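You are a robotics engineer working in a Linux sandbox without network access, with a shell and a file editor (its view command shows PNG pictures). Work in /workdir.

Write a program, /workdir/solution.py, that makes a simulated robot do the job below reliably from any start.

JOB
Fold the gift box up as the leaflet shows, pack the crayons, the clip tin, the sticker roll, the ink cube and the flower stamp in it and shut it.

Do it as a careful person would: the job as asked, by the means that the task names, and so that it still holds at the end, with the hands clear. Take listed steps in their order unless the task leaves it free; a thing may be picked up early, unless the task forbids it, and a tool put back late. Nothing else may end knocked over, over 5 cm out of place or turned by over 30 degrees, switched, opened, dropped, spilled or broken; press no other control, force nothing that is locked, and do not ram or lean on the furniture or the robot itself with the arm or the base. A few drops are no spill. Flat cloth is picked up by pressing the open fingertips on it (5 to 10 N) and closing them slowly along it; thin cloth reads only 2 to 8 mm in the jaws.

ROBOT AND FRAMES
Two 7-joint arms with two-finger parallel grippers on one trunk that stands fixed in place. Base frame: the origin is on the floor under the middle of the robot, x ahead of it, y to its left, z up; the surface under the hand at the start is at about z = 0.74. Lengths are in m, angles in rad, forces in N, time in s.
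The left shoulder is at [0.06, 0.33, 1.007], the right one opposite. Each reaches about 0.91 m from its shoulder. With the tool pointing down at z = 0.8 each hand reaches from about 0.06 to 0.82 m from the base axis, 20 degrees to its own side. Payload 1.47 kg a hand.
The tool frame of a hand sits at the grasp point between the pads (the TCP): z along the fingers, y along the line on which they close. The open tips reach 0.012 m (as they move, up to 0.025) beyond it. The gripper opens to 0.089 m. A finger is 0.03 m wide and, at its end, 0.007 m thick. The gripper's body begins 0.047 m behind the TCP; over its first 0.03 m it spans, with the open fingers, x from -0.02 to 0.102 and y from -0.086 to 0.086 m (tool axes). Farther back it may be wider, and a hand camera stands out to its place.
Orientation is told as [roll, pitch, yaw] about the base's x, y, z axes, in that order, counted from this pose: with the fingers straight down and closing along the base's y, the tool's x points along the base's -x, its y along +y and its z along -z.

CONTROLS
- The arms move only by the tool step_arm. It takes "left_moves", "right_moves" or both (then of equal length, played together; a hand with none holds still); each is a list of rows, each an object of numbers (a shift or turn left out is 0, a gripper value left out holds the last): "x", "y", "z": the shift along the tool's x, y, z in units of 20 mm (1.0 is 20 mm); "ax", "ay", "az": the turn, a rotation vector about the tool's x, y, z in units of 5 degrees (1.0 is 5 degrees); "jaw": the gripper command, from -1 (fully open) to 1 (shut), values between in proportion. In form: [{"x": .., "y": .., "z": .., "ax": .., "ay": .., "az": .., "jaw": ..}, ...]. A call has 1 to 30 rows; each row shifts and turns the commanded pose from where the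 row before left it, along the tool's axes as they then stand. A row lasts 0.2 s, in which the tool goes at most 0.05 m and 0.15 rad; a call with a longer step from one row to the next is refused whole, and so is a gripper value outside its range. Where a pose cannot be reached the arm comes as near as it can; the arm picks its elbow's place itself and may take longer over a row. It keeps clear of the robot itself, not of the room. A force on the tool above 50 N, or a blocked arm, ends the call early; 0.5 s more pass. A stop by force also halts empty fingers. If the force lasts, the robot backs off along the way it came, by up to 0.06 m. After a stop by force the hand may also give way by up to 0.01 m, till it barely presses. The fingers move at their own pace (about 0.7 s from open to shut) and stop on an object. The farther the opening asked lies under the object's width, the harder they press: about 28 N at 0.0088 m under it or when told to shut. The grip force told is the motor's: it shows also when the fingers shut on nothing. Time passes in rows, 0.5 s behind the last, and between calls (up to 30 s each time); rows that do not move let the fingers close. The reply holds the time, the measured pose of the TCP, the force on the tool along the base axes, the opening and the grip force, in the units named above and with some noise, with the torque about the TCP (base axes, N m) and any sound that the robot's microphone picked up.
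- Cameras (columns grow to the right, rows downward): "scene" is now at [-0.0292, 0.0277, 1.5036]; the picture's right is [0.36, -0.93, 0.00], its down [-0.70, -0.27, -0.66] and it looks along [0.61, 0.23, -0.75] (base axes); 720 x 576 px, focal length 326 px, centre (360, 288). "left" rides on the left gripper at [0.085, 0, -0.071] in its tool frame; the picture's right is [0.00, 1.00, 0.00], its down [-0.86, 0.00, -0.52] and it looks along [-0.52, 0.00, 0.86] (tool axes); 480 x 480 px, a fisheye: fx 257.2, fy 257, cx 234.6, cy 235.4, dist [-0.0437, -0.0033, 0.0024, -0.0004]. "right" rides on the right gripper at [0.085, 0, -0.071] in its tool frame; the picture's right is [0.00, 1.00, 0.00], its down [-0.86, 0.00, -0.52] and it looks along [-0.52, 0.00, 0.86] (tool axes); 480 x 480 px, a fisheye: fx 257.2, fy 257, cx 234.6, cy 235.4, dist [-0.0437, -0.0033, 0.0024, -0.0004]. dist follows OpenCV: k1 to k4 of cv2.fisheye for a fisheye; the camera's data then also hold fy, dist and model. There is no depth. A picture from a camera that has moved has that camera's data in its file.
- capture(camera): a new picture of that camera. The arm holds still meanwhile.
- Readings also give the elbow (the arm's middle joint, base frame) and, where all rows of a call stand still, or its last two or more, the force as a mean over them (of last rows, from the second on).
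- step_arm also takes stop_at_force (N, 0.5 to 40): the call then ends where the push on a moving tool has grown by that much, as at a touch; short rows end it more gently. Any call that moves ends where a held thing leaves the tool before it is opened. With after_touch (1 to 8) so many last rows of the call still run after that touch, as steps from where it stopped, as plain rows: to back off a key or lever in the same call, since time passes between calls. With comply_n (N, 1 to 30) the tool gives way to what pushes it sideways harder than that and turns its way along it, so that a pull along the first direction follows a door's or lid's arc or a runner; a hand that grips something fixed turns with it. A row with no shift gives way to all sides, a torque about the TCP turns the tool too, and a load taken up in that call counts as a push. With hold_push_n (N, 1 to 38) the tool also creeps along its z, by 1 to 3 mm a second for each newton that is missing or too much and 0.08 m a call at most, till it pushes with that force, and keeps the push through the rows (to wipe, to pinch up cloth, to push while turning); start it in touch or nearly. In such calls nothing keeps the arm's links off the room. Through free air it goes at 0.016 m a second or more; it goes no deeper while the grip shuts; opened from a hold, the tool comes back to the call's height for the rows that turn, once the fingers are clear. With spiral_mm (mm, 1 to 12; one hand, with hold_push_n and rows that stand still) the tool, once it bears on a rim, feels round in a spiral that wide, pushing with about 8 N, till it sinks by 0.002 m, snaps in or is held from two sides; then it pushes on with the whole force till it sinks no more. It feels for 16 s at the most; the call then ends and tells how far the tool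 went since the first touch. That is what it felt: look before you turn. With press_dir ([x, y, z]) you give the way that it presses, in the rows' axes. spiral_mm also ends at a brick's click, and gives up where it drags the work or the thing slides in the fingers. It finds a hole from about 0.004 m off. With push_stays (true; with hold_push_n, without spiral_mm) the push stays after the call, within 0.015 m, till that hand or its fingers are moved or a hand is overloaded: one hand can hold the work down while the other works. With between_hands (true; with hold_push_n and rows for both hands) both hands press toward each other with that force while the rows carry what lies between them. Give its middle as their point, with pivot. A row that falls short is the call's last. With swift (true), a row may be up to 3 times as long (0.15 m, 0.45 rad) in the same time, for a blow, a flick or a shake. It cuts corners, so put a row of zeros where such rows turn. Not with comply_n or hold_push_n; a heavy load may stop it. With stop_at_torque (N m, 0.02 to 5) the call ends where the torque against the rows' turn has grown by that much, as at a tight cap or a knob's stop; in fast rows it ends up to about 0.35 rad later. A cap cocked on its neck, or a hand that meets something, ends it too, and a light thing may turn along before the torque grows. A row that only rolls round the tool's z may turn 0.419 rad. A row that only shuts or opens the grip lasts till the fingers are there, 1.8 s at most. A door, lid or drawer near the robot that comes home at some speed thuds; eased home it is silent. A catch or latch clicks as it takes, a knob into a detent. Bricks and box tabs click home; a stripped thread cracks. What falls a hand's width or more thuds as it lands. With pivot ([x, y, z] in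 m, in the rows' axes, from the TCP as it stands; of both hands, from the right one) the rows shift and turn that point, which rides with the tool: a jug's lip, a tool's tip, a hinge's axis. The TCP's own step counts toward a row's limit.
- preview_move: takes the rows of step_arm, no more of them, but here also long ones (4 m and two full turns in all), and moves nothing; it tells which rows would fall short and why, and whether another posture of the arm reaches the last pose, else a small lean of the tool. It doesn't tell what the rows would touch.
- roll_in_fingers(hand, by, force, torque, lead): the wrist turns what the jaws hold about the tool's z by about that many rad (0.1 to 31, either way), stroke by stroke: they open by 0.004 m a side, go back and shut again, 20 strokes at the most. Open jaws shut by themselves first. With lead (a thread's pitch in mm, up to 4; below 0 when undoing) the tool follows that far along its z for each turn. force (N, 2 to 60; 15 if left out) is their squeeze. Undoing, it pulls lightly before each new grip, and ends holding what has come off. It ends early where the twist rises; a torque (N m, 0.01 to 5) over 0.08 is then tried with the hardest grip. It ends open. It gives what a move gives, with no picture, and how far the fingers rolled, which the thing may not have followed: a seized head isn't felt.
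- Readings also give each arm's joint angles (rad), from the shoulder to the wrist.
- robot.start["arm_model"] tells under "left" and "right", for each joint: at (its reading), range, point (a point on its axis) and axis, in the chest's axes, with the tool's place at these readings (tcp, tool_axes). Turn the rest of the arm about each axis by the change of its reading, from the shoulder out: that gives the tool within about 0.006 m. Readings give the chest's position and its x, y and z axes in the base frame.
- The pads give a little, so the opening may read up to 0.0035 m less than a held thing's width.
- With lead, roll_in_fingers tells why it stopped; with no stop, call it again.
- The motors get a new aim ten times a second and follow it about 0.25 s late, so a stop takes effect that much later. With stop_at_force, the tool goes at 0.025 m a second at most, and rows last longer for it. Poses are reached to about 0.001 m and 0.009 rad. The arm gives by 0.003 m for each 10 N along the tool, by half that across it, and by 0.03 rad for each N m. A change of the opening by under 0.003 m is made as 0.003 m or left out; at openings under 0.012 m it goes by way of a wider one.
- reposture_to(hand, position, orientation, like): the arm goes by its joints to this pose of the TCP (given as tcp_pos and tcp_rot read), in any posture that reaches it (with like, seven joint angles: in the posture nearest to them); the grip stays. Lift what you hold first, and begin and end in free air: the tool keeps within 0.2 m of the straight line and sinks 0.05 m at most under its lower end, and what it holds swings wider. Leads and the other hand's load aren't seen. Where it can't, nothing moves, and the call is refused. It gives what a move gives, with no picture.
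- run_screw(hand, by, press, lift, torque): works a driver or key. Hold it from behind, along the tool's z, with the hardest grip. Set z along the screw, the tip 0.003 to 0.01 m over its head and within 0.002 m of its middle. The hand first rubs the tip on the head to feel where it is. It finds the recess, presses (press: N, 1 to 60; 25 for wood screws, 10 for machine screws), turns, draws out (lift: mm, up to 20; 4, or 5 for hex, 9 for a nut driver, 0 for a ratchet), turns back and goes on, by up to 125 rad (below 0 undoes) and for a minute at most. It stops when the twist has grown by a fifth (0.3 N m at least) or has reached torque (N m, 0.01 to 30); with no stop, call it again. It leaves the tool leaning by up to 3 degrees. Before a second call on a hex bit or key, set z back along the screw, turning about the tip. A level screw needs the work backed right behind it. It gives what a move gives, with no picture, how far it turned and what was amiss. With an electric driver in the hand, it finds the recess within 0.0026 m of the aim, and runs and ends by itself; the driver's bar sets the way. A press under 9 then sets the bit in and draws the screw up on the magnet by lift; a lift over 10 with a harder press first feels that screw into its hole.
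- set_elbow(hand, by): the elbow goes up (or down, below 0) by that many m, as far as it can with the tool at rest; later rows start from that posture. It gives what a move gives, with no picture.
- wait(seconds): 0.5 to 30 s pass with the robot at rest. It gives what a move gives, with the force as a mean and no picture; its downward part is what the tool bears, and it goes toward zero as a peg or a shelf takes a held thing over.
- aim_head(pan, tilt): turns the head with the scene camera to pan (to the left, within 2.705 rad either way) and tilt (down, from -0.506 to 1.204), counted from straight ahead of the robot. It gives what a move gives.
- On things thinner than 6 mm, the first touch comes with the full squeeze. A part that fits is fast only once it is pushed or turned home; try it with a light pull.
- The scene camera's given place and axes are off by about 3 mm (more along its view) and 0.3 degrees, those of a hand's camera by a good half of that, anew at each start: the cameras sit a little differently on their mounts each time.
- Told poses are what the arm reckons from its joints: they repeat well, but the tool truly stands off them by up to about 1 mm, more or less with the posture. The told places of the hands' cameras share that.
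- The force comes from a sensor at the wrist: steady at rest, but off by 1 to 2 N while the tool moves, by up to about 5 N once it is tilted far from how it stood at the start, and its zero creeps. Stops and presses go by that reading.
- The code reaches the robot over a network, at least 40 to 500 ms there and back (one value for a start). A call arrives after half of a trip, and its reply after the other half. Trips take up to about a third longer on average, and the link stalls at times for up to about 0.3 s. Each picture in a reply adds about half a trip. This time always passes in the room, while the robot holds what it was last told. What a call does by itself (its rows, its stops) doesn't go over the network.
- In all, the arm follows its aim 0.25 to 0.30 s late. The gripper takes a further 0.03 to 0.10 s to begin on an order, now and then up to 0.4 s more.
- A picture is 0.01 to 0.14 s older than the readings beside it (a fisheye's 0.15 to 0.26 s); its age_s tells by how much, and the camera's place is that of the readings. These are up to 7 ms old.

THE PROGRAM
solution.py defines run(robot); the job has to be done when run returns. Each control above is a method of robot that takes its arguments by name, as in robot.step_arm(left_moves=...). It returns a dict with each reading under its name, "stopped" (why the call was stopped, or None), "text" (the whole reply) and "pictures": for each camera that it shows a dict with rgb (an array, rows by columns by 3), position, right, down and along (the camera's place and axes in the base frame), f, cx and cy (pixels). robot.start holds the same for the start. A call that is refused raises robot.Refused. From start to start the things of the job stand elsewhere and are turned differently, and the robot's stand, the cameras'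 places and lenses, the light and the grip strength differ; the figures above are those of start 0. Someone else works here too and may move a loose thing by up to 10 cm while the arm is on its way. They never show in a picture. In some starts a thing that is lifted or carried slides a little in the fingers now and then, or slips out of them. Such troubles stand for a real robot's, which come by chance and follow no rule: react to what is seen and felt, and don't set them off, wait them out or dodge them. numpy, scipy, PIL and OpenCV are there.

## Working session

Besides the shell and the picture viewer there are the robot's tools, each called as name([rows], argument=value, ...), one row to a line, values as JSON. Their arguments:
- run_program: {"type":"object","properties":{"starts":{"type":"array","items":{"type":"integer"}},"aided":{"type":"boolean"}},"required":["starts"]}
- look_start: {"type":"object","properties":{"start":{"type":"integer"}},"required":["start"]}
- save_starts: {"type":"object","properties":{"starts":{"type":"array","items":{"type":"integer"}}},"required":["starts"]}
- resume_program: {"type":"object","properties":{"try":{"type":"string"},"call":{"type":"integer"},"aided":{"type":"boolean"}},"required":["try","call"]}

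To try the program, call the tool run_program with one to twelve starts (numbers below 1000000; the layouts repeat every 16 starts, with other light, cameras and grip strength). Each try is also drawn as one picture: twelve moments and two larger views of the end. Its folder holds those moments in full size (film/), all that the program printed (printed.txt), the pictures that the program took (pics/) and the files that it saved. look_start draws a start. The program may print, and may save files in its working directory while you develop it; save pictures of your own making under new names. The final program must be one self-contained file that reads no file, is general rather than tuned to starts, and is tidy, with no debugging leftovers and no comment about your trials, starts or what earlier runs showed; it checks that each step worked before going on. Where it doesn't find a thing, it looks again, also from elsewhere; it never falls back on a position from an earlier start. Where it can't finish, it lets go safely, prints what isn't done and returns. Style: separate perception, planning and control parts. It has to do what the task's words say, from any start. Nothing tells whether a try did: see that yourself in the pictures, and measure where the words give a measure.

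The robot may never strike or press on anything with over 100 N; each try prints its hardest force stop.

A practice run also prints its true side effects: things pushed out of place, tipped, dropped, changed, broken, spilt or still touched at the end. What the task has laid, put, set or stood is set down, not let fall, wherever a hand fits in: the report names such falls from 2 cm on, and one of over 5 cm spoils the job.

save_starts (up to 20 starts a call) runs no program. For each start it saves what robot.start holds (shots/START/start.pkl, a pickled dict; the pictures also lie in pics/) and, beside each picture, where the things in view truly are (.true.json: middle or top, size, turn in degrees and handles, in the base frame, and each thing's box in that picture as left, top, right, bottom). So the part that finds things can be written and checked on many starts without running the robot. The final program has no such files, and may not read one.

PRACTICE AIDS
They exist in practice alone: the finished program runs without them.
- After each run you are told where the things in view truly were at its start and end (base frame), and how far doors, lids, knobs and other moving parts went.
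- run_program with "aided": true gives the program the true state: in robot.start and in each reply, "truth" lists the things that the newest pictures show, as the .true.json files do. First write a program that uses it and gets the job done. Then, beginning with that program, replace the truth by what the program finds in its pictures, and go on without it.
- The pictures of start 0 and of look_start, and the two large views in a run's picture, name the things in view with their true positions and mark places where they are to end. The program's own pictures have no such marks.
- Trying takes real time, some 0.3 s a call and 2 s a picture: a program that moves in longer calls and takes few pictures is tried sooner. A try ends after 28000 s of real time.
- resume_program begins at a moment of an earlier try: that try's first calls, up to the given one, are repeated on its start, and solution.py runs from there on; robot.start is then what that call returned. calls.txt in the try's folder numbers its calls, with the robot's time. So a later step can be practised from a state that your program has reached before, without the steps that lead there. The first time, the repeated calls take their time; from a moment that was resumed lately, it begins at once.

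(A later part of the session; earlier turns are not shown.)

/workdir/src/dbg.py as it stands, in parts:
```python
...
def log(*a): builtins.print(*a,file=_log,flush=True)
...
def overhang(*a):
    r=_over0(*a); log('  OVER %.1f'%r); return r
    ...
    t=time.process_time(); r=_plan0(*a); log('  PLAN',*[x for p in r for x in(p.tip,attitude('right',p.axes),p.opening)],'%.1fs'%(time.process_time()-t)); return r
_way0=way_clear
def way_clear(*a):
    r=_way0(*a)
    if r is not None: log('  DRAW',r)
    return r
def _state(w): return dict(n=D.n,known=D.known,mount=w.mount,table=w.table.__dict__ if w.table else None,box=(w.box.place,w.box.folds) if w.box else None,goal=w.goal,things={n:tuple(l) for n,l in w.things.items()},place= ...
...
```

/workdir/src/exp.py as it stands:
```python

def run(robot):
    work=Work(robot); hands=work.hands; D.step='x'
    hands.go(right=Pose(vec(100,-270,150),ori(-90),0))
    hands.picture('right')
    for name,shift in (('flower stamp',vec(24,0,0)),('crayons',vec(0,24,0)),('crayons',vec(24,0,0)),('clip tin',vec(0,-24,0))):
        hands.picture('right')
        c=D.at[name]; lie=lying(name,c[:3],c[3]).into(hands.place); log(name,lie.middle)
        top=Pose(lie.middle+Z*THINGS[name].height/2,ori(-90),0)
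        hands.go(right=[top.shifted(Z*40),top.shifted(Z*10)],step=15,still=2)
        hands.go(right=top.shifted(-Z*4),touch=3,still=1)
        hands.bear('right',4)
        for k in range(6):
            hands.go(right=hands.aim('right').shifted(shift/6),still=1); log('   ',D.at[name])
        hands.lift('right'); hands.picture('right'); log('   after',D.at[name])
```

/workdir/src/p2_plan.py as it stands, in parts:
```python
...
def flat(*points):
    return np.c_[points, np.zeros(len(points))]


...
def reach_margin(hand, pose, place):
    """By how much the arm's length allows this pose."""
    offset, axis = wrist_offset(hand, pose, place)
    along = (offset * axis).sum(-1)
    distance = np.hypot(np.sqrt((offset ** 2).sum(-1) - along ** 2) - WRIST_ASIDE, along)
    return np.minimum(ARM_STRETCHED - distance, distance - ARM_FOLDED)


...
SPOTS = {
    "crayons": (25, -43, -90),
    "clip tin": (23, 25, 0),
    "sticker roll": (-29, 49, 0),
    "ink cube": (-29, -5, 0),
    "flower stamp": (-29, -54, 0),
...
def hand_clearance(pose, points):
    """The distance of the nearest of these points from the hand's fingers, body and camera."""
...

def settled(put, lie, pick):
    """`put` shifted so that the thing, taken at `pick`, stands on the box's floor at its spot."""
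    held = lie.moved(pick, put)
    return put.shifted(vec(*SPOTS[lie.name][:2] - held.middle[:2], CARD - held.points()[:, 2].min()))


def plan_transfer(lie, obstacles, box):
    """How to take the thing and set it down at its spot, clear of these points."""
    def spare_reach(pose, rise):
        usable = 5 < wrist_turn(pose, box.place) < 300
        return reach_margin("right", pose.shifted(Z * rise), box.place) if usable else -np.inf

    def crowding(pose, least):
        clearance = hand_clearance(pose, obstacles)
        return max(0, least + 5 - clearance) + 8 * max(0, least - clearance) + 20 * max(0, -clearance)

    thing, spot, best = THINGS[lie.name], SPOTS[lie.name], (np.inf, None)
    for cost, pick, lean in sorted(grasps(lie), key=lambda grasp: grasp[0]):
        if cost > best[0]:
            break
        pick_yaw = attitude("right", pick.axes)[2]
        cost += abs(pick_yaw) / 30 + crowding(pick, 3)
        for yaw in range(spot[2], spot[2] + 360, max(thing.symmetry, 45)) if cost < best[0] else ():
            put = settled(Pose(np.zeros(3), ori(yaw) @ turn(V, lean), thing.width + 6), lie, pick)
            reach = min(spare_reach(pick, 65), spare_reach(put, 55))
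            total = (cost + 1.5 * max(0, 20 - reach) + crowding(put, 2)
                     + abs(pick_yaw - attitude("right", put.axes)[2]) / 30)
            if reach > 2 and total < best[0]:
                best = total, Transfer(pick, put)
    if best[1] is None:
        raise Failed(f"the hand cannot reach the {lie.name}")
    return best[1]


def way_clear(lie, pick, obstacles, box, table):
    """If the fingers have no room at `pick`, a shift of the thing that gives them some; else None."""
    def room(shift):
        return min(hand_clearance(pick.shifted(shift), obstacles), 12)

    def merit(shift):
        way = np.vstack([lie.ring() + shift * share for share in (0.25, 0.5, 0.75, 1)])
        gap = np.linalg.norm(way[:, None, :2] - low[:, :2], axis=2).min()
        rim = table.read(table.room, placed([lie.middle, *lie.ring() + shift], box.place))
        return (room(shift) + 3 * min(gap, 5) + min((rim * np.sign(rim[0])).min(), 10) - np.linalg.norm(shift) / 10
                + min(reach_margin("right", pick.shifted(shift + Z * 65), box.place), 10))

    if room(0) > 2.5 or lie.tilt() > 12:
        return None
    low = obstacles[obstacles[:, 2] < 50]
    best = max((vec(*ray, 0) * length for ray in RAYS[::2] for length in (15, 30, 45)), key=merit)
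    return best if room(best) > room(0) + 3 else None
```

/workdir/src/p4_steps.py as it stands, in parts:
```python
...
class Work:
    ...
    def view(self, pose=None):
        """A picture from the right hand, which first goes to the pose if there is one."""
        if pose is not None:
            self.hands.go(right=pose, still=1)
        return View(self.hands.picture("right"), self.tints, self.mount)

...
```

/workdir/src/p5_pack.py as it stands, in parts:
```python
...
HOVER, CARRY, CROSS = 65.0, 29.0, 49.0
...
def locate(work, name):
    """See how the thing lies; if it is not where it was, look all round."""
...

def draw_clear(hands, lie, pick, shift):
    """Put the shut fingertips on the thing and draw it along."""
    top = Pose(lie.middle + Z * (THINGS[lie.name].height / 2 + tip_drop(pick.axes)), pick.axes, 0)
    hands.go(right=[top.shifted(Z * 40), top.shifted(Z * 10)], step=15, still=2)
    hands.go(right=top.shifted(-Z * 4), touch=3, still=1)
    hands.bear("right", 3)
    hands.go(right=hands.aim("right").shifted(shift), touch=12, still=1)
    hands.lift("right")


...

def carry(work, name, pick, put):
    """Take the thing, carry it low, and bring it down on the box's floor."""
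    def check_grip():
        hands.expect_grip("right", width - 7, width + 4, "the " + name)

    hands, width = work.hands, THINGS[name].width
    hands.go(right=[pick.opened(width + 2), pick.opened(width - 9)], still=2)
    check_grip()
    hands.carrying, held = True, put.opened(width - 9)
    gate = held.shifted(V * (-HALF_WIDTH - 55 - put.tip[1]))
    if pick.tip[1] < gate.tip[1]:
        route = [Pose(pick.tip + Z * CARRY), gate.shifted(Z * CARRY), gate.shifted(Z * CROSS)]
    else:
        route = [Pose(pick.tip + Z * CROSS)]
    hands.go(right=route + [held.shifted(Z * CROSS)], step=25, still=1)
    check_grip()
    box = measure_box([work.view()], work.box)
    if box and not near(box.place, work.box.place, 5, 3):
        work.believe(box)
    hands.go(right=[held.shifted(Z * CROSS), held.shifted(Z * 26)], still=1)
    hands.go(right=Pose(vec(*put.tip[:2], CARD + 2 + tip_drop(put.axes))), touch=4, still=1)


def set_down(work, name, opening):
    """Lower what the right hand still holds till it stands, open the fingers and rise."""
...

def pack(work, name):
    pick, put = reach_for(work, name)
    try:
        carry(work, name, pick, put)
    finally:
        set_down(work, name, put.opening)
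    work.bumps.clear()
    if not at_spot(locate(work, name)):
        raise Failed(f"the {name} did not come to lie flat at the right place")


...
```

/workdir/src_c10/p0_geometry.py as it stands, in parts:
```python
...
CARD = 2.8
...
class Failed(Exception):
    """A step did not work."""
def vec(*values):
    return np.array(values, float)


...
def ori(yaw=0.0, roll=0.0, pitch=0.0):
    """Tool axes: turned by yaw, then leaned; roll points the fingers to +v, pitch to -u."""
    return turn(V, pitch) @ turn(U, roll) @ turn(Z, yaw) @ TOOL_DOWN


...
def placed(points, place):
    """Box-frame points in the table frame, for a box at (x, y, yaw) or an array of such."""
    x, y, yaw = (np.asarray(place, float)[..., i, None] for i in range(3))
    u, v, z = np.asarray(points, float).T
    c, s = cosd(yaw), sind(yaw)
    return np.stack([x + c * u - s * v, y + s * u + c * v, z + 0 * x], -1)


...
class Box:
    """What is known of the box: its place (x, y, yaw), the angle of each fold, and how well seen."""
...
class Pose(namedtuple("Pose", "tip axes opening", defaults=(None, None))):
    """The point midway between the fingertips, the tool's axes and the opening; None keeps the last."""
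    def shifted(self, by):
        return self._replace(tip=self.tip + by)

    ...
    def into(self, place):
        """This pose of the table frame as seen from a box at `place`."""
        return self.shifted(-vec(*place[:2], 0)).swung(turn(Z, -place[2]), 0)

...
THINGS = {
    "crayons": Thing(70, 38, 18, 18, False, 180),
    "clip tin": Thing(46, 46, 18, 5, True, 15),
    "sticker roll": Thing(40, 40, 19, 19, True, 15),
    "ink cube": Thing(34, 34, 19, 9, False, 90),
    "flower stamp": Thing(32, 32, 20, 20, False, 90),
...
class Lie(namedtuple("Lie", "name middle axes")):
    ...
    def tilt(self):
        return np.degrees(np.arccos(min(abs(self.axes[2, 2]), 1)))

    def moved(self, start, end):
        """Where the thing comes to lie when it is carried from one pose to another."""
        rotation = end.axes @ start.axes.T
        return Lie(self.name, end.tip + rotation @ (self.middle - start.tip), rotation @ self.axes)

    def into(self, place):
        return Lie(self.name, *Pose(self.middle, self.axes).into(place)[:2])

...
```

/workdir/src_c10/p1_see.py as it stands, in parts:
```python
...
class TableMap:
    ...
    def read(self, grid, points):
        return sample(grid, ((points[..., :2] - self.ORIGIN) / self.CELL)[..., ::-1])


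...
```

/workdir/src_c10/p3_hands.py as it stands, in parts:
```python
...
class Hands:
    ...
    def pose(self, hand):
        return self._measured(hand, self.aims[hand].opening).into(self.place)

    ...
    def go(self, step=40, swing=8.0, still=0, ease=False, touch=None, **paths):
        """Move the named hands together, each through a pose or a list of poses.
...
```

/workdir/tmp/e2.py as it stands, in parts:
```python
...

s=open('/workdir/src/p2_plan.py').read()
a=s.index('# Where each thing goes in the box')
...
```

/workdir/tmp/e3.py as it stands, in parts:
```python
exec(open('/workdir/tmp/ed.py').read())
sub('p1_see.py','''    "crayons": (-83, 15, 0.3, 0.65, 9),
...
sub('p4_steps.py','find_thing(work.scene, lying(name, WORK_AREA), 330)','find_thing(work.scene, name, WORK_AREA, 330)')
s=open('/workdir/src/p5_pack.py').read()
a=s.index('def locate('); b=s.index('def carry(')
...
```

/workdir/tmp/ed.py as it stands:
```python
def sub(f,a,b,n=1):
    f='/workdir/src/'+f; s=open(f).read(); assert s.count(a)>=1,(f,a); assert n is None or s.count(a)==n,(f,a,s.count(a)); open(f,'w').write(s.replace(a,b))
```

```bash
cd /workdir; sed -n 270,520p src/p4_steps.py
```

```text
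    hands.go(**{hand: [sweep(-65, height=65), sweep(-65)]}, ease=True)
    hands.go(**{hand: [sweep(a) for a in (*range(-55, 16, 10), *range(25, 116, 15))]
                + [sweep(128, 36), squeeze(27), squeeze(gap)]}, step=25, still=2)
    hands.go(**{hand: [release(a) for a in (152, 135, 115, 95)] + [sweep(75, 44), sweep(75, 44, 70)]}, step=25)


def crimp_ears(work, hand):
    for name, end, gap in zip(ears(hand), (-1, 1), (17, 13)):
        if work.unfolded(77, name):
            crimp_ear(work.hands, hand, end, gap if work.box.angle(name) < 40 else gap - 3)


def fold_left_ears(work):
    hands = work.hands
    pin(hands, "right", 40, 15, left=Pose(vec(-60, 150, 90), ori(0, -10), 0))
    crimp_ears(work, "left")
    hands.lift("right", by=Z * 80)
    work.park_left([hands.aim("left").shifted(Z * 30), PARKED])
    work.look([FROM_TOP, FROM_SIDE], {"left side": 82, **dict.fromkeys(ears("left"), 86)})
    if work.unfolded(77, *ears("left")):
        raise Failed("a left ear does not stay in")


def hold_left_wall(work):
    hands, grip = work.hands, Pose(vec(10, HALF_WIDTH, 16), ori(180), 36)
    if hands.aim("left").tip[2] > 50:
        hands.go(left=[grip.shifted(vec(0, 50, 100)), grip.shifted(Z * 55)])
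        hands.go(left=grip, ease=True)
        hands.go(left=[grip.opened(18), grip.opened(0)], still=2)
        work.box.folds["left side"] = 90
    hands.expect_grip("left", 1.2, 6, "the left wall")


def straighten_right_wall(hands):
    wide, pinch = Pose(vec(0, -HALF_WIDTH - 16, 18), ori(), 60), Pose(vec(0, -HALF_WIDTH + 1, 18), ori(), 6)
    hands.go(right=[wide.shifted(Z * 55), wide], ease=True)
    hands.go(right=[pinch] * 4 + [wide, wide, wide.shifted(Z * 55)], step=6)


def fold_right_ears(work):
    hold_left_wall(work)
    work.look([FROM_SIDE])
    if work.unfolded(76, "right side"):
        straighten_right_wall(work.hands)
    crimp_ears(work, "right")
    work.hands.go(right=work.hands.aim("right").shifted(Z * 30))
    work.look([FROM_FRONT, FROM_SIDE], {"right side": 82, **dict.fromkeys(ears("right"), 85)})
    if work.unfolded(77, *ears("right")) or work.unfolded(76, "right side"):
        raise Failed("the right wall and its ears do not stay square")


# ---- Front wall ----

RIM_HINGE = FRONT_HINGE + Z * 43.2


def raise_front(hands):
    """Tip the box back to get a finger under the front panel, and push that upright."""
    def behind(edge, lean, overlap):
        axes = ori(90, 24, -lean)
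        return Pose(edge + axes[:, 2] * overlap - axes[:, 1] * np.sign(axes[0, 1]) * 7.5, axes, 0)

    def edge(angle):
        return polar(FRONT_HINGE, -U, angle, 91.4, -SKIN)

    def tipped(pose, angle):
        return pose.swung(turn(V, angle), U * HALF_DEPTH)

    held, under = hands.aim("left"), behind(turn(V, 12) @ (edge(0) - U * HALF_DEPTH) + vec(HALF_DEPTH, 0, -5), 28, 16)
    hands.go(right=Pose(vec(20, -110, 170), ori(90), 0))
    hands.set_right_elbow(-0.5)
    hands.go(left=tipped(held, 12), right=under.shifted(vec(-22, 0, 45)))
    hands.go(right=[under.shifted(-U * 22), under], step=20, ease=True)
    hands.go(left=[tipped(held, a) for a in (9, 6, 3, 0)] + [held.shifted(-Z * 1.5)],
             right=[behind(edge(a) + U * min(6, a / 10), np.interp(a, (45, 84), (28, 0)), np.interp(a, (45, 90), (16, 9)))
                    for a in (29, 30, 32, 35, 42, 49, 56, 63, 70, 77, 84, 90)], step=20, still=1)


def roll_over(hands):
    """Push the top of the front panel over the ears, then draw it down against the wall with the far finger."""
    def over(angle, opening=0):
        point = (polar(RIM_HINGE, -U, 90 + angle, np.interp(angle, (14, 48), (41, 33)), -SKIN)
                 + U * np.interp(angle, (0, 15, 70), (6, 10, 3)))
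        return Pose(point - U * (opening / 2 + 7.5) + Z * 6.1 * min(1, angle / 40), ori(90, 24), opening)

    def astride(angle, along):
        hinge = polar(RIM_HINGE, -U, 90 + min(angle - 12, 98), 6.5)
        point, roll = polar(hinge, -U, 90 + angle, along, -SKIN), np.interp(angle, (90, 135), (24, 14))
        return pad_at(point + U + Z * 15 * sind(roll), ori(90, roll), point[0] + np.interp(angle, (105, 125), (79, 73)), -U)

    hands.go(right=[over(a) for a in (7, 14, 21, 28, 28, 38, 48, 58, 68)] + [over(72, 18), over(76, 35), over(84, 35)],
             step=15, still=1)
    hands.go(right=[astride(*p) for p in ((95, 26), (105, 28), (115, 31), (125, 35), (135, 38), (145, 41), (152, 43))],
             step=15, still=1)
    hands.go(right=round_front_wall(6, 8, 31), step=5, swing=2.3)
    hands.go(right=[round_front_wall(*p) for p in ((5, 8, 26), (5, 8, 22), (6, 6, 19), (7, 4, 16), (8, 2, 13))])


def round_front_wall(height, pitch, opening):
    """The fingers on both sides of the doubled wall, the far one pressing at this height."""
    point = vec(opening - 72 - (43 - height) * sind(max(pitch, 0)), 0, height + 3.6)
    return pad_at(point, ori(90, 14, pitch), opening, -U)


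def squeeze_front(hands):
    """Squeeze the doubled wall, rocking the hand, until it is so thin that its tabs stand over their slots."""
    for height, pitch in ((10, 1), (13, 3), (13, -1), (10, 3), (15, 1)):
        hands.go(right=round_front_wall(height, pitch, 10).opened(0), still=2)
        if hands.opening("right") < 9.9:
            break
    hands.expect_grip("right", 7, 14, "the doubled front wall")
    hands.bear("right", 8)


def latch_front(hands):
    """Press on the wall's top and ease the squeeze, until both tabs click into their slots."""
    def latched():
        return hands.clicks - clicks >= 2

    clicks, loose, squeezed = hands.clicks, hands.aim("left").opened(30), round_front_wall(10, 0, 10)
    top = Pose(vec(-67, 58, 46.5 + tip_drop(ori(180, -30))), ori(180, -30), 0)
    squeeze_front(hands)
    hands.go(left=[loose, loose.shifted(Z * 60), top.shifted(vec(0, 15, 30))])
    for opening in (14, 18, 14, 24):
        hands.press(12, left=top)
        hands.go(right=squeezed.opened(opening), still=3)
        if latched():
            break
        hands.go(left=top.shifted(Z * 8), step=5)
        squeeze_front(hands)
    hands.bear("left", 8)
    hands.go(right=[squeezed.opened(30)] * 3 + [squeezed.opened(30).backed(65)])
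    hands.lift("left", by=vec(0, 40, 60))
    if not latched():
        raise Failed("the tabs do not click into their slots")


def fold_front(work):
    hands = work.hands
    hold_left_wall(work)
    work.move_box(FRONT_STAGE)
    raise_front(hands)
    roll_over(hands)
    latch_front(hands)
    hands.go(left=PARKED._replace(axes=ori(200, -15)), right=FROM_SIDE)
    hands.reposture("left")
    work.box.folds.update({**dict.fromkeys(["left side", "right side", *ears(*SIDE)], 89), "rim": 85, "inner": 95})
    work.look([FROM_SIDE, FROM_TOP], {"front": 89})
    if work.unfolded(84, "front"):
        raise Failed("the front wall does not stay up")


# ---- Back wall, wings and tuck ----

def hold_front_wall(hands):
    grip = Pose(vec(-68.35, 48, 19), ori(-90, -22), 40)
    hands.go(left=grip.backed(75), right=FROM_SIDE._replace(axes=ori(-90, 30)).shifted(U * 80))
    hands.go(left=grip, ease=True)
    hands.go(left=[grip.opened(22), grip.opened(0)], still=2)
    hands.expect_grip("left", 7, 13, "the front wall")


def raise_lid(hands):
    """Tip the box forward to get a finger under the right wing, and push the lid upright."""
    def under(corner, overlap):
        axes = ori(-90, 40)
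        point = corner + axes[:, 2] * overlap / sind(40) - axes[:, 0] * np.sign(axes[1, 0]) * 15
        return pad_at(point, axes, OPEN, -U)

    def corner(angle):
        return polar(BACK_HINGE, U, angle, 125, -SKIN) - V * 122

    def tipped(pose, angle):
        return pose.swung(turn(V, -angle), -U * 73)

    grip, raised = hands.aim("left"), turn(V, -12) @ (corner(0) + U * 73) - vec(73, 0, 14)
    hands.go(left=tipped(grip, 12), right=under(raised, -15))
    hands.go(right=under(raised, 9), step=15, still=1)
    hands.go(left=[tipped(grip, a) for a in (9, 6, 3, 0)] + [grip.shifted(-Z * 1.5)],
             right=[under(corner(a), np.interp(a, (24, 60), (10, 15)))
                    for a in (24, 25, 27, 31, 37, 44, 51, 58, 65, 72, 79, 85, 90)], step=20, still=1)


def wing_pose(hand, angle, opening=0, forward=0.0, outward=31):
    """Fingers on a wing of the upright lid, with the wing folded by `angle`."""
    side, swing = SIDE[hand], turn(Z, angle * SIDE[hand])
    point = LID_HINGE + V * side * LID_HALF_WIDTH + Z * 96 + swing @ (V * side * outward - U * forward)
    return Pose(point, swing @ ori(90 * side, -20 * side), opening)


def tuck_pose(hand, opening=0, back=90.0, lean=0.0):
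    """Fingers on the tuck, with back wall and lid in line at the angle `back`."""
    hinge = polar(BACK_HINGE, U, back, WALL + LID_LENGTH) + V * 50 * SIDE[hand]
    return Pose(polar(hinge, U, 90 + lean, 12), turn(V, -lean) @ ori(-90 * SIDE[hand], -22 * SIDE[hand]), opening)


def take_tuck(hands, hand, via):
    hands.go(**{hand: via + [tuck_pose(hand, 50).backed(50)]})
    hands.go(**{hand: [tuck_pose(hand, opening) for opening in (50, 14, 0)]}, step=20, still=2)
    hands.expect_grip(hand, 1.2, 6, "the tuck")
    hands.bear(hand, 5)


def fold_wing(hands, hand):
    """Twist the pinched wing forward, then squeeze it against the lid so that it stays square."""
    side = SIDE[hand]

    def astride(angle, opening=None):
        swing, half = turn(Z, (angle / 2 - 90) * side), 90 - angle / 2
        point = LID_HINGE + V * side * LID_HALF_WIDTH + Z * 94 + swing @ V * side * (14 - 25 * cosd(half))
        return Pose(point, swing @ ori(90, -20 * side), 50 * sind(half) + CARD * cosd(half) if opening is None else opening)

    hands.expect_grip(hand, 1.2, 6, f"the {hand} wing")
    hands.go(**{hand: [wing_pose(hand, a) for a in (*np.linspace(0, 125, 9)[1:], 125, *np.linspace(125, 70, 6))]}, still=1)
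    loose, round_it = wing_pose(hand, 70, 26), astride(60, 76)
    hands.go(**{hand: [loose, loose.backed(42), loose.backed(42).shifted(V * side * 45),
                       round_it.shifted(vec(20, 62 * side, 40)), round_it.shifted(vec(40, 28 * side, 0))]})
    hands.go(**{hand: round_it}, step=20, still=1)
    hands.go(**{hand: [astride(a) for a in (65, 80, 95, 110, 125, 140, 152)] + [astride(170, 0)]}, step=15, still=3)
    hands.expect_grip(hand, 4.2, 10, f"the folded {hand} wing")
    hands.go(**{hand: [astride(140), astride(110), astride(85), astride(80, 60),
                       astride(80, 60).shifted(vec(0, 25 * side, 36))]}, step=20, still=1)


def fold_lid(work):
    """Raise the back wall and fold wings and tuck, while one hand or the other holds the lid upright."""
    hands = work.hands
    hold_front_wall(hands)
    work.move_box(LID_STAGE)
    raise_lid(hands)
    hands.go(right=[wing_pose("right", 0, OPEN, 43), wing_pose("right", 0, 40, 18.6, 0), wing_pose("right", 0, 14, 5, 0),
                    wing_pose("right", 0, outward=0)], step=20, still=2)
    hands.expect_grip("right", 1.2, 6, "the lid")
    hands.bear("right", 5)
    loose = hands.pose("left").opened(36)
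    take_tuck(hands, "left", [loose, loose.backed(75), Pose(vec(-40, 130, 210), ori(270, -22), 50)])
    hands.go(right=[wing_pose("right", 0, opening, outward=outward) for opening, outward in ((0, 0), (20, 0), (20, 31), (0, 31))],
             step=20, still=2)
    fold_wing(hands, "right")
    take_tuck(hands, "right", [Pose(vec(60, -115, 225), ori(90, 22), 50)])
    hands.go(left=[tuck_pose("left"), tuck_pose("left", 30), tuck_pose("left", 30).backed(50),
                   Pose(vec(50, 135, 250), ori(180, -20), 40), wing_pose("left", 0, 40).backed(60)])
    hands.go(left=[wing_pose("left", 0, opening) for opening in (40, 14, 0)], step=20, still=2)
    fold_wing(hands, "left")
    hands.go(left=Pose(vec(-20, 240, 250), ori(160, -15), 26))
    hands.go(right=[tuck_pose("right", 0, 90 - 50 * share, 55 * share) for share in np.linspace(0.1, 1, 10)], still=1)
    hands.go(right=[tuck_pose("right", 0, 40 + 5 * share, 55 - 40 * share) for share in np.linspace(0.25, 1, 4)]
             + [tuck_pose("right", 30, 45, 15), tuck_pose("right", 30, 45, 15).backed(60)], still=1)
    work.look([FROM_SIDE, FROM_FRONT], {"back": 41, "tuck": 54, "left wing": 92, "right wing": 92})
    if work.unfolded(25, "back", "tuck") or work.unfolded(80, "left wing", "right wing"):
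        raise Failed("the lid's folds do not stay")
```

```bash
cd /workdir; grep -n "== STEP\|TROUBLE\|MOVED\|PLAN\|TRI" runs/073_start104/log.txt | sed -n 1,80p | cut -c1-220; cat tmp/sh.py; cat tmp/tp.py
```

```text
1:== STEP 0 lay the box out from call 0 t=0
18:== STEP 1 crease the side flaps from call 20 t=48
40:== STEP 2 fold the side walls up from call 42 t=97
61:== STEP 3 fold the left ears in from call 63 t=148
78:== STEP 4 fold the right ears in from call 80 t=187
96:== STEP 5 fold and latch the front wall from call 98 t=226
127:== STEP 6 fold back wall, wings and tuck from call 127 t=290
166:== STEP 7 pack the crayons from call 166 t=406
169:  TRI [[0.5], [0.4]] crayons [ 170.6 -270.7   12.5] mis 0.46 err [-0.7 -0.1 -0.5] yaw 1 tilt 0/0 0.0s
171:  PLAN [ 170.6 -270.7    9.5] [  0.   -0.  -93.3] 56 [ 25.  -43.    8.9] [  0.  -0. -90.] 44 0.0s
172:  MOVED crayons [630. -88.  13. -94.   0.] [ 600. -140.   13.  -93.    0.]
177:  TRI [[0.6], [0.4]] crayons [ 140.5 -322.3   12.5] mis 0.48 err [-0.7  0.4 -0.5] yaw 0 tilt 0/0 0.0s
179:  PLAN [ 140.5 -322.3    9.5] [  0.   -0.  -93.1] 48 [ 25.  -43.    8.9] [  0.  -0. -90.] 44 0.0s
189:  TRI [[0.5], [0.4]] crayons [ 140.8 -323.6   12.5] mis 0.50 err [-0.4 -1.  -0.5] yaw 0 tilt 0/0 0.0s
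191:  PLAN [ 140.2 -335.5    9.5] [  0.   -0.  -92.8] 56 [ 25.  -55.    8.9] [  0.  -0. -90.] 44 0.0s
201:  TRI [[0.5], [0.4]] crayons [ 140.9 -323.5   12.5] mis 0.51 err [-0.3 -0.9 -0.5] yaw 0 tilt 0/0 0.0s
203:  PLAN [ 140.3 -335.5    9.5] [  0.   -0.  -92.7] 56 [ 25.  -55.    8.9] [  0.  -0. -90.] 44 0.0s
211:== TROUBLE pack the crayons Failed('the fingers do not get round the crayons')
222:== STEP 7 pack the crayons from call 217 t=496
225:  TRI [[0.5], [0.3]] crayons [ 140.5 -323.2   12.5] mis 0.48 err [-0.5 -0.7 -0.5] yaw 0 tilt 0/0 0.0s
227:  PLAN [ 140.5 -323.2    9.5] [  0.   -0.  -92.7] 48 [ 25.  -43.    8.9] [  0.  -0. -90.] 44 0.0s
237:  TRI [[0.6], [0.3]] crayons [ 140.6 -323.5   12.5] mis 0.50 err [-0.4 -1.1 -0.5] yaw 0 tilt 0/0 0.0s
239:  PLAN [ 140.6 -323.5   11.5] [-14.    0.7 -92.9] 48 [ 25.  -43.   10.8] [-14.  -0. -90.] 44 0.0s
249:  TRI [[0.5], [0.4]] crayons [ 140.5 -323.1   12.5] mis 0.50 err [-0.4 -0.7 -0.5] yaw 0 tilt 0/0 0.0s
251:  PLAN [ 139.9 -335.1   13.1] [ 21.   -1.  -92.8] 48 [ 25.  -55.   12.4] [ 21.   0. -90.] 44 0.0s
261:  TRI [[0.5], [0.3]] crayons [ 140.7 -323.4   12.5] mis 0.50 err [-0.3 -0.9 -0.5] yaw 0 tilt 0/0 0.0s
263:  PLAN [ 140.7 -323.4   10.5] [  7.   -0.3 -92.7] 56 [ 25.  -43.    9.8] [  7.   0. -90.] 44 0.0s
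271:== TROUBLE pack the crayons Failed('the fingers do not get round the crayons')
282:== STEP 7 pack the crayons from call 272 t=589
285:  TRI [[0.6], [0.4]] crayons [ 140.5 -323.6   12.5] mis 0.55 err [-0.6 -0.8 -0.5] yaw -0 tilt 0/0 0.0s
287:  PLAN [ 140.5 -323.6    9.5] [  0.   -0.  -93.2] 56 [ 25.  -43.    8.9] [  0.  -0. -90.] 44 0.0s
297:  TRI [[0.6], [0.3]] crayons [ 140.6 -323.8   12.5] mis 0.54 err [-0.5 -1.  -0.5] yaw 0 tilt 0/0 0.0s
299:  PLAN [ 140.6 -323.8    9.5] [  0.  -0. -93.] 56 [ 25.  -43.    8.9] [  0.  -0. -90.] 44 0.0s
309:  TRI [[0.4], [0.5]] crayons [ 140.5 -323.3   12.5] mis 0.52 err [-0.6 -0.5 -0.5] yaw 0 tilt 0/0 0.0s
311:  PLAN [ 140.5 -323.3    9.5] [  0.   -0.  -92.8] 56 [ 25.  -43.    8.9] [  0.  -0. -90.] 44 0.0s
321:  TRI [[0.5], [0.4]] crayons [ 140.9 -323.7   12.5] mis 0.46 err [-0.2 -0.9 -0.5] yaw 1 tilt 0/0 0.0s
323:  PLAN [ 140.9 -323.7    9.5] [  0.   -0.  -92.5] 56 [ 25.  -43.    8.9] [  0.  -0. -90.] 44 0.0s
331:== TROUBLE pack the crayons Failed('the fingers do not get round the crayons')
342:== STEP 7 pack the crayons from call 327 t=680
345:  TRI [[0.6], [0.4]] crayons [ 140.8 -323.3   12.6] mis 0.61 err [-0.4 -0.8 -0.4] yaw 0 tilt 0/0 0.0s
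347:  PLAN [ 140.8 -323.3    9.6] [  0.  -0. -93.] 56 [ 25.  -43.    8.9] [  0.  -0. -90.] 44 0.0s
357:  TRI [[0.6], [0.5]] crayons [ 140.7 -323.5   12.5] mis 0.54 err [-0.6 -0.9 -0.5] yaw 0 tilt 0/0 0.0s
359:  PLAN [ 140.7 -323.5    9.5] [  0.   -0.  -92.9] 56 [ 25.  -43.    8.9] [  0.  -0. -90.] 44 0.0s
369:  TRI [[0.6], [0.4]] crayons [ 140.8 -323.3   12.6] mis 0.54 err [-0.4 -0.8 -0.4] yaw -0 tilt 0/0 0.0s
371:  PLAN [ 140.8 -323.3   10.5] [  7.   -0.4 -93.1] 56 [ 25.  -43.    9.8] [  7.   0. -90.] 44 0.0s
381:  TRI [[0.5], [0.4]] crayons [ 140.8 -323.2   12.5] mis 0.45 err [-0.4 -0.7 -0.5] yaw 0 tilt 0/0 0.0s
383:  PLAN [ 140.8 -323.2   10.5] [  7.   -0.4 -92.9] 56 [ 25.  -43.    9.8] [  7.   0. -90.] 44 0.0s
391:== TROUBLE pack the crayons Failed('the fingers do not get round the crayons')
402:== STEP 7 pack the crayons from call 382 t=772
405:  TRI [[0.6], [0.4]] crayons [ 140.2 -323.5   12.5] mis 0.57 err [-0.5 -0.8 -0.5] yaw 0 tilt 0/0 0.0s
407:  PLAN [ 140.8 -311.5    9.5] [  0.   -0.  -93.1] 48 [ 25.  -31.    8.9] [  0.  -0. -90.] 44 0.0s
417:  TRI [[0.5], [0.4]] crayons [ 140.3 -323.5   12.5] mis 0.54 err [-0.3 -0.8 -0.5] yaw 0 tilt 0/0 0.0s
419:  PLAN [ 139.8 -335.5   13.1] [ 21.   -1.  -92.7] 48 [ 25.  -55.   12.6] [ 21.   0. -90.] 44 0.0s
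423:  MOVED sticker roll [ 552. -133.   13.  -89.    0.] [ 549. -131.   13.  -88.    0.]
430:  TRI [[0.5], [0.5]] crayons [ 140.4 -323.3   12.5] mis 0.51 err [-0.2 -0.6 -0.5] yaw 0 tilt 0/0 0.0s
432:  PLAN [ 139.8 -335.3   13.1] [ 21.   -1.1 -93. ] 48 [ 25.  -55.   12.4] [ 21.   0. -90.] 44 0.0s
449:  TRI [[1.5], [0.5]] none 0.0s
451:  TRI [[1.5], [0.5], [0.6]] crayons [ 25.8 -42.5  12.4] mis 0.53 err [ 0.3 -0.1  0.4] yaw 1 tilt 0/0 0.1s
453:== STEP 8 pack the clip tin from call 427 t=853
456:  TRI [[0.2], [0.1]] clip tin [  20.3 -226.1   12.5] mis 0.16 err [-0.2  0.1 -0.5] yaw 0 tilt 0/0 0.0s
458:  PLAN [  20.3 -226.1    9.5] [  0.   -0.  -47.3] 64 [23.  25.   8.8] [  0.  -0. -90.] 52 0.1s
475:  TRI [[0.3], [0.2]] clip tin [23.2 24.9 12.5] mis 0.29 err [0.3 0.1 0.5] yaw 0 tilt 0/0 0.0s
477:== STEP 9 pack the sticker roll from call 448 t=892
480:  TRI [[0.1, 4.4], [0.2]] sticker roll [  92.1 -313.3   13. ] mis 0.19 err [ 0.5 -0.4  0. ] yaw 0 tilt 0/0 0.0s
482:  PLAN [  92.1 -313.3    9.5] [ 0.  -0.  -5.7] 58 [-29.   49.    8.8] [ 0. -0.  0.] 46 0.1s
500:  TRI [[0.2, 2.0], [0.1]] sticker roll [-29.2  47.8  13. ] mis 0.19 err [-0.3  0.2  1. ] yaw 0 tilt 0/0 0.0s
502:== STEP 10 pack the ink cube from call 469 t=933
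505:  TRI [[0.4], [0.4]] ink cube [  18.8 -313.9   13. ] mis 0.40 err [ 0.4  0.1 -0. ] yaw -1 tilt 0/0 0.0s
507:  PLAN [  18.8 -313.9    9.5] [ 0.  -0.  -6.5] 52 [-29.   -5.    8.8] [ 0. -0.  0.] 40 0.0s
524:  TRI [[0.4], [0.5]] ink cube [-29.3  -4.   13. ] mis 0.44 err [-0.3  0.4  1. ] yaw 1 tilt 0/0 0.0s
526:== STEP 11 pack the flower stamp from call 490 t=975
529:  TRI [[0.5], [0.4]] flower stamp [  96.2 -226.2   13.4] mis 0.62 err [-0.  -0.6 -0.6] yaw -1 tilt 0/0 0.0s
531:  PLAN [  96.2 -226.2    9.4] [  0.   -0.  -82.5] 50 [-29.  -54.    8.8] [  0.  -0. -90.] 38 0.1s
550:  TRI [[0.7], [0.5]] flower stamp [-30.1 -53.1  13.5] mis 0.62 err [ 0.  -0.1  0.5] yaw -0 tilt 0/0 0.0s
552:== STEP 12 shut the lid from call 511 t=1016
# sheet of saved pictures: sh.py out cols run:call[,call..] ...
exec(open('/workdir/tmp/tv.py').read())
ims=[]
for a in sys.argv[3:]:
    r,c=a.split(':'); S=pickle.load(open(glob.glob('/workdir/runs/%s/shots.pkl'%r.replace('s','_start',1))[0],'rb'))
    for s in S:
        if c=='all' or str(s['n']) in c.split(','):
            im=np.ascontiguousarray(s['pic']['rgb'][...,::-1]); im=np.ascontiguousarray(cv2.resize(im,(480*im.shape[1]//im.shape[0],480))[:,-480:]); cv2.putText(im,'%s #%d %s'%(r,s['n'],s['where']),(4,14),0,0.45,(0,255,255),1); ims.append(im)
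cols=int(sys.argv[2])
while len(ims)%cols: ims.append(ims[0]*0)
cv2.imwrite(sys.argv[1],np.vstack([np.hstack(ims[i:i+cols]) for i in range(0,len(ims),cols)]))
exec(open('/workdir/tmp/tv.py').read())
for f in sorted(glob.glob('/workdir/runs/06[0134]*/state.pkl')):
    S=pickle.load(open(f,'rb'))
    if 7 not in S: continue
    s=S[7]; box=Box(*s['box']); th={n:lying(n,l,l[2]).into(box.place) for n,l in s['things'].items()}; out=[]; t0=time.time()
    for n in THINGS:
        if n not in th: continue
        pk,pt=plan_transfer(th[n],[o.points() for o in th.values() if o.name!=n],box)
        vs=vantages(th[n].middle,box); th[n]=lying(n,SPOTS[n],SPOTS[n][2]); vs+=vantages(th[n].middle,box)
        out.append('%.0f>%.0f l%.0f o%.0f r%.0f c%.0f v%.0f/%.0f d%.0f'%(attitude('right',pk.axes)[2],attitude('right',pt.axes)[2],np.hypot(*attitude('right',pt.axes)[:2]),pk.opening-THINGS[n].width,reach_margin('right',pt.shifted(Z*55),box.place),hand_clearance(pt,np.vstack([Box((0,0,0),box.folds).points()]+[o.points() for o in th.values() if o.name!=n])),min(reach_margin('right',v,box.place) for v in vs),min(wrist_turn(v,box.place) for v in vs),max(np.linalg.norm((v.tip-th[n].middle)[:2]) for v in vs[2:])))
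    print(f[18:25],' | '.join(out),'%.1f'%(time.time()-t0))
```

```bash
cd /workdir; python3 tmp/sh.py tmp/s.png 2 073s104:167,168,175,176; sed -n 166,200p runs/073_start104/log.txt | cut -c1-200; cat tmp/tv.py; ls shots | head -50
```

```text
== STEP 7 pack the crayons from call 166 t=406
#167 look_round<locate |r 100.3,-269.7,149.0 F 0.2,-0.1,-0.8 o87.6 |  -0,0 y-0 t0
#169 look_round<locate |r 100.0,-269.8,149.4 F 0.1,-0.2,-0.5 o87.6 |  -0,0 y-0 t0
  TRI [[0.5], [0.4]] crayons [ 170.6 -270.7   12.5] mis 0.46 err [-0.7 -0.1 -0.5] yaw 1 tilt 0/0 0.0s
#171 reposture<set_right_elbow |  -0,0 y-0 t0
  PLAN [ 170.6 -270.7    9.5] [  0.   -0.  -93.3] 56 [ 25.  -43.    8.9] [  0.  -0. -90.] 44 0.0s
  MOVED crayons [630. -88.  13. -94.   0.] [ 600. -140.   13.  -93.    0.]
#172 reach_for<pack |r 170.9,-270.2,74.3 F -0.1,0.4,-0.4 o56.4 |  -0,-0 y-0 t0
  OVER 33.8
#174 look_round<locate |r 100.2,-271.7,150.0 F -0.0,-0.5,-0.6 o88.8 |  -0,0 y-0 t0
#176 look_round<locate |r 99.8,-270.6,149.9 F 0.1,0.1,-0.3 o88.8 |  -0,0 y-0 t0
  TRI [[0.6], [0.4]] crayons [ 140.5 -322.3   12.5] mis 0.48 err [-0.7  0.4 -0.5] yaw 0 tilt 0/0 0.0s
#178 reposture<set_right_elbow |  -0,0 y-0 t0
  PLAN [ 140.5 -322.3    9.5] [  0.   -0.  -93.1] 48 [ 25.  -43.    8.9] [  0.  -0. -90.] 44 0.0s
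#179 reach_for<pack |r 140.5,-322.6,74.4 F -0.5,0.2,-0.2 o47.5 |  -0,0 y-0 t0
  OVER 0.9
#181 reach_for<pack |r 140.4,-321.8,37.1 F 0.1,0.5,0.0 o47.5 |  -0,0 y-0 t0
#182 reach_for<pack |r 141.0,-322.2,23.3 F -0.3,0.2,0.6 o48.0 |  -0,0 y-0 t0
    !! stopped in row 1 (right hand): the force on the tool changed by as much as was asked; the commanded pose now lies on the row's line, as far along as the tool got
  OVER 0.3
#184 reach_for<pack |r 140.2,-322.4,88.9 F -0.4,0.3,-0.1 o48.0 |  -0,0 y-0 t0
#185 look_round<locate |r 99.3,-322.7,150.1 F 0.1,-0.1,-0.4 o88.8 |  -0,0 y-0 t0
#187 look_round<locate |r 99.2,-322.2,149.9 F 0.0,0.1,-0.3 o88.8 |  -0,0 y-0 t0
  TRI [[0.5], [0.4]] crayons [ 140.8 -323.6   12.5] mis 0.50 err [-0.4 -1.  -0.5] yaw 0 tilt 0/0 0.0s
#189 reposture<set_right_elbow |  -0,0 y-0 t0
  PLAN [ 140.2 -335.5    9.5] [  0.   -0.  -92.8] 56 [ 25.  -55.    8.9] [  0.  -0. -90.] 44 0.0s
#190 reach_for<pack |r 140.0,-335.2,74.1 F -0.3,0.2,-0.1 o55.9 |  -0,0 y-0 t0
  OVER 0.5
#192 reach_for<pack |r 140.2,-335.9,37.1 F -0.4,0.4,-0.1 o55.9 |  -0,0 y-0 t0
#193 reach_for<pack |r 140.4,-335.5,23.1 F -0.3,0.0,0.8 o56.4 |  -0,0 y-0 t0
    !! stopped in row 1 (right hand): the force on the tool changed by as much as was asked; the commanded pose now lies on the row's line, as far along as the tool got
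  OVER -0.1
#195 reach_for<pack |r 139.6,-335.2,88.0 F -0.2,0.5,-0.6 o55.9 |  -0,0 y-0 t0
#196 look_round<locate |r 99.8,-323.4,149.0 F -0.0,-0.2,-0.3 o88.8 |  -0,0 y-0 t0
#198 look_round<locate |r 100.0,-322.9,148.9 F -0.1,0.2,-0.5 o88.8 |  -0,0 y-0 t0
import sys,glob,pickle,time,builtins
exec("".join(open("/workdir/src/"+f).read() for f in ("p0_geometry.py","p1_see.py","p2_plan.py")))
sys.path.insert(0,'/workdir/tmp')
PIV={'left side':(0,91.6),'right side':(0,-91.6),'front wall':(-71.6,0),'back wall':(71.6,0)}
NAMES={'front wall':'front','wall top':'rim','inner wall':'inner','back wall':'back','lid flap':'tuck','left lid wing':'left wing','right lid wing':'right wing'}
np.set_printoptions(precision=1,suppress=True,linewidth=200)
def truth_pose(T):
    b=T['gift box']; A=[(0,0)]; Bq=[b['centre'][:2]]; y=np.radians(b['yaw']+90)
    for n,p in PIV.items():
        t=T.get('gift box '+n)
        if t: A.append(p); Bq.append(t['pivot'][:2])
    A=np.array(A)/1000; Bq=np.array(Bq); a=A-A.mean(0); q=Bq-Bq.mean(0)
    if len(A)>2: y=np.clip(np.arctan2((a[:,0]*q[:,1]-a[:,1]*q[:,0]).sum(),(a*q).sum()),y-0.0087,y+0.0087)
    c,s=np.cos(y),np.sin(y); return np.r_[(Bq.mean(0)-np.array([[c,-s],[s,c]])@A.mean(0))*1000,np.degrees(y)]
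def truth_folds(T): return {NAMES.get(n[9:],n[9:]):t['now'] for n,t in T.items() if 'now' in t}
def draw(view,box,tag=''):
    im=cv2.resize(np.ascontiguousarray(view.picture['rgb'][...,::-1]),None,fx=2,fy=2,interpolation=cv2.INTER_CUBIC)
    e=Edges(view,box).search(box,3); ok=e.seen&(np.abs(e.misfit(box))<1.8)
    for p,l,o in zip(e.pixels(box),e.lines,ok): cv2.circle(im,tuple(np.round((p*2+0.5)*8).astype(int)),12,((255,255,0) if l else (0,255,0)) if o else (0,0,255),-1,shift=3)
    cv2.putText(im,tag,(4,24),0,0.9,(0,255,255),2); return im
0
1
10
11
12
13
14
15
16
17
18
19
2
20
21
22
23
24
25
26
27
28
29
3
30
31
32
33
34
35
4
5
6
7
8
9
```

View /workdir/tmp/s.png

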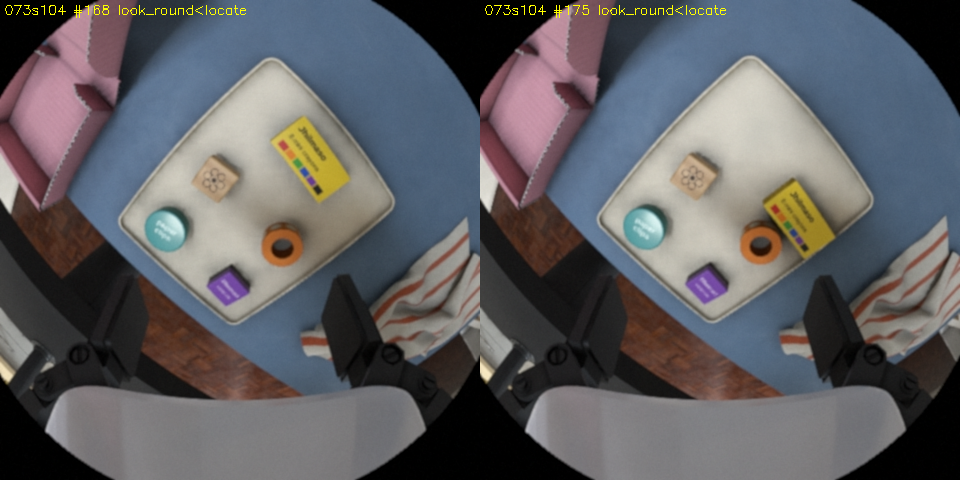

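```bash
cd /workdir; rm src/exp.py; cat > tmp/e1.py <<'EOF'
exec(open('/workdir/tmp/ed.py').read())
s=open('/workdir/src/p2_plan.py').read()
s=s[:s.index('def way_clear')]+'''def crowder(pick, others):
    """The one of these things that leaves the fingers no room at `pick`, or None."""
    return next((other for other in others if hand_clearance(pick, other.points()) < 1.5), None)


def free_spot(lie, obstacles, box, table):
    """A spot on the tray, not far from the thing, with room all round it."""
    points = lie.middle + flat(*itertools.product(range(-120, 121, 8), repeat=2))
    gap = np.linalg.norm(points[:, None, :2] - obstacles[:, :2], axis=2).min(1)
    depth = -table.read(table.room, placed(points, box.place))
    reach = [reach_margin("right", Pose(point + Z * 65, ori()), box.place) for point in points]
    merit = np.min([gap - 50, 2 * (depth - 45), reach], 0).clip(None, 5) - np.linalg.norm(points - lie.middle, axis=1) / 20
    return (*points[merit.argmax(), :2], 0)
'''
open('/workdir/src/p2_plan.py','w').write(s)
sub('p2_plan.py','''def settled(put, lie, pick):
    """`put` shifted so that the thing, taken at `pick`, stands on the box's floor at its spot."""
    held = lie.moved(pick, put)
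    return put.shifted(vec(*SPOTS[lie.name][:2] - held.middle[:2], CARD - held.points()[:, 2].min()))


def plan_transfer(lie, obstacles, box):
    """How to take the thing and set it down at its spot, clear of these points."""''','''def settled(put, lie, pick, spot):
    """`put` shifted so that the thing, taken at `pick`, stands at the spot."""
    held = lie.moved(pick, put)
    return put.shifted(vec(*spot[:2] - held.middle[:2], CARD - held.points()[:, 2].min()))


def plan_transfer(lie, spot, obstacles, box):
    """How to take the thing and set it down at the spot, clear of these points."""''')
sub('p2_plan.py','thing, spot, best = THINGS[lie.name], SPOTS[lie.name], (np.inf, None)','thing, best = THINGS[lie.name], (np.inf, None)')
sub('p2_plan.py','thing.width + 6), lie, pick)','thing.width + 6), lie, pick, spot)')
s=open('/workdir/src/p5_pack.py').read()
a=s.index('def draw_clear'); b=s.index('def carry')
s=s[:a]+'''def others_than(work, name):
    return [lie.into(work.box.place) for lie in work.things.values() if lie.name != name]


def obstacles_to(work, name):
    return np.vstack([Box((0, 0, 0), work.box.folds).points(), *work.bumps,
                      *(other.points() for other in others_than(work, name))])


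def reach_for(work, name, spot, movable):
    """Bring the open fingers round the thing, looking on the way whether it still lies there.

    A `movable` thing that is in the fingers' way is set aside first.
    """
    def still_there():
        return overhang(work.view(), work.things[name]) < 5 + lie.tilt() / 10

    hands = work.hands
    for _ in range(5):
        lie = locate(work, name)
        pick, put = plan_transfer(lie, spot, obstacles_to(work, name), work.box)
        other = crowder(pick, [other for other in others_than(work, name) if other.name in movable])
        if other:
            transfer(work, other.name, free_spot(other, obstacles_to(work, other.name), work.box, work.table))
            continue
        hands.go(right=pick.shifted(Z * HOVER), still=1)
        if not still_there():
            continue
        hands.go(right=pick.shifted(Z * 28), still=1)
        if hands.go(right=pick, touch=8, still=1):
            pick = hands.pose("right").shifted(Z * 0.5)
        if still_there():
            if pick.tip[2] < lie.middle[2] + 4 + lie.tilt() / 6:
                return pick, settled(put, lie, pick, spot)
            work.bumps.append(pick.tip + np.outer((1, -1), pick.axes[:, 1]) * (pick.opening / 2 + 4))
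        hands.go(right=[pick.shifted(Z * 15), pick.shifted(Z * HOVER)])
    raise Failed(f"the fingers do not get round the {name}")


'''+s[b:]
open('/workdir/src/p5_pack.py','w').write(s)
sub('p5_pack.py','''"""Take the thing, carry it low, and bring it down on the box's floor."""''','''"""Take the thing, carry it low, and bring it down till it stands."""''')
sub('p5_pack.py','if pick.tip[1] < gate.tip[1]:','if pick.tip[1] < gate.tip[1] < put.tip[1]:')
sub('p5_pack.py','''def pack(work, name):
    pick, put = reach_for(work, name)
    try:
        carry(work, name, pick, put)
    finally:
        set_down(work, name, put.opening)
    work.bumps.clear()
''','''def transfer(work, name, spot, movable=()):
    pick, put = reach_for(work, name, spot, movable)
    try:
        carry(work, name, pick, put)
    finally:
        set_down(work, name, put.opening)
    work.bumps.clear()


def pack(work, name):
    names = list(THINGS)
    transfer(work, name, SPOTS[name], names[names.index(name) + 1:])
''')
sub('dbg.py','''_way0=way_clear
def way_clear(*a):
    r=_way0(*a)
    if r is not None: log('  DRAW',r)
    return r''','''_way0=free_spot
def free_spot(*a):
    r=_way0(*a); log('  ASIDE',a[0].name,a[0].middle,np.array(r)); return r''')
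EOF
python3 tmp/e1.py; ./build.sh 0 10 '073_start104'; cat pk.sh lg.sh
```

```text
#!/bin/bash
# pk.sh run-glob : short log of the packing
for d in /workdir/runs/$1; do echo "=== $(basename $d)"; sed -n '/STEP 7/,$p' $d/log.txt | egrep "STEP|DRAW|TRI|OVER|MOVED|TROUBLE|END|!!|LOOK|HELD${2:+|$2}" | grep -v "as much as was asked" | sed -E 's/ +/ /g; s/\[ /[/g; s/== STEP [0-9]+ //; s/ from call//' | uniq | cut -c1-130 | awk '/^ (OVER|HELD|MOVED)/{printf "%s;",$0; next}{printf "\n%s",$0}'; echo; grep -A30 Traceback $d/printed.txt | tail -5; done
#!/bin/bash
# lg.sh N [grep -v pattern] : logs of the last N runs
for d in $(ls -d /workdir/runs/* | tail -$1); do echo "== $d"; grep -v "${2:-XXXX}" $d/log.txt | sed -E "s/<[a-z_]+ / /; ${S:-}" | cut -c1-${W:-200}; grep -A30 Traceback $d/printed.txt | grep -v "^ *[~^]*$" | tail -7 | cut -c1-160; done
```

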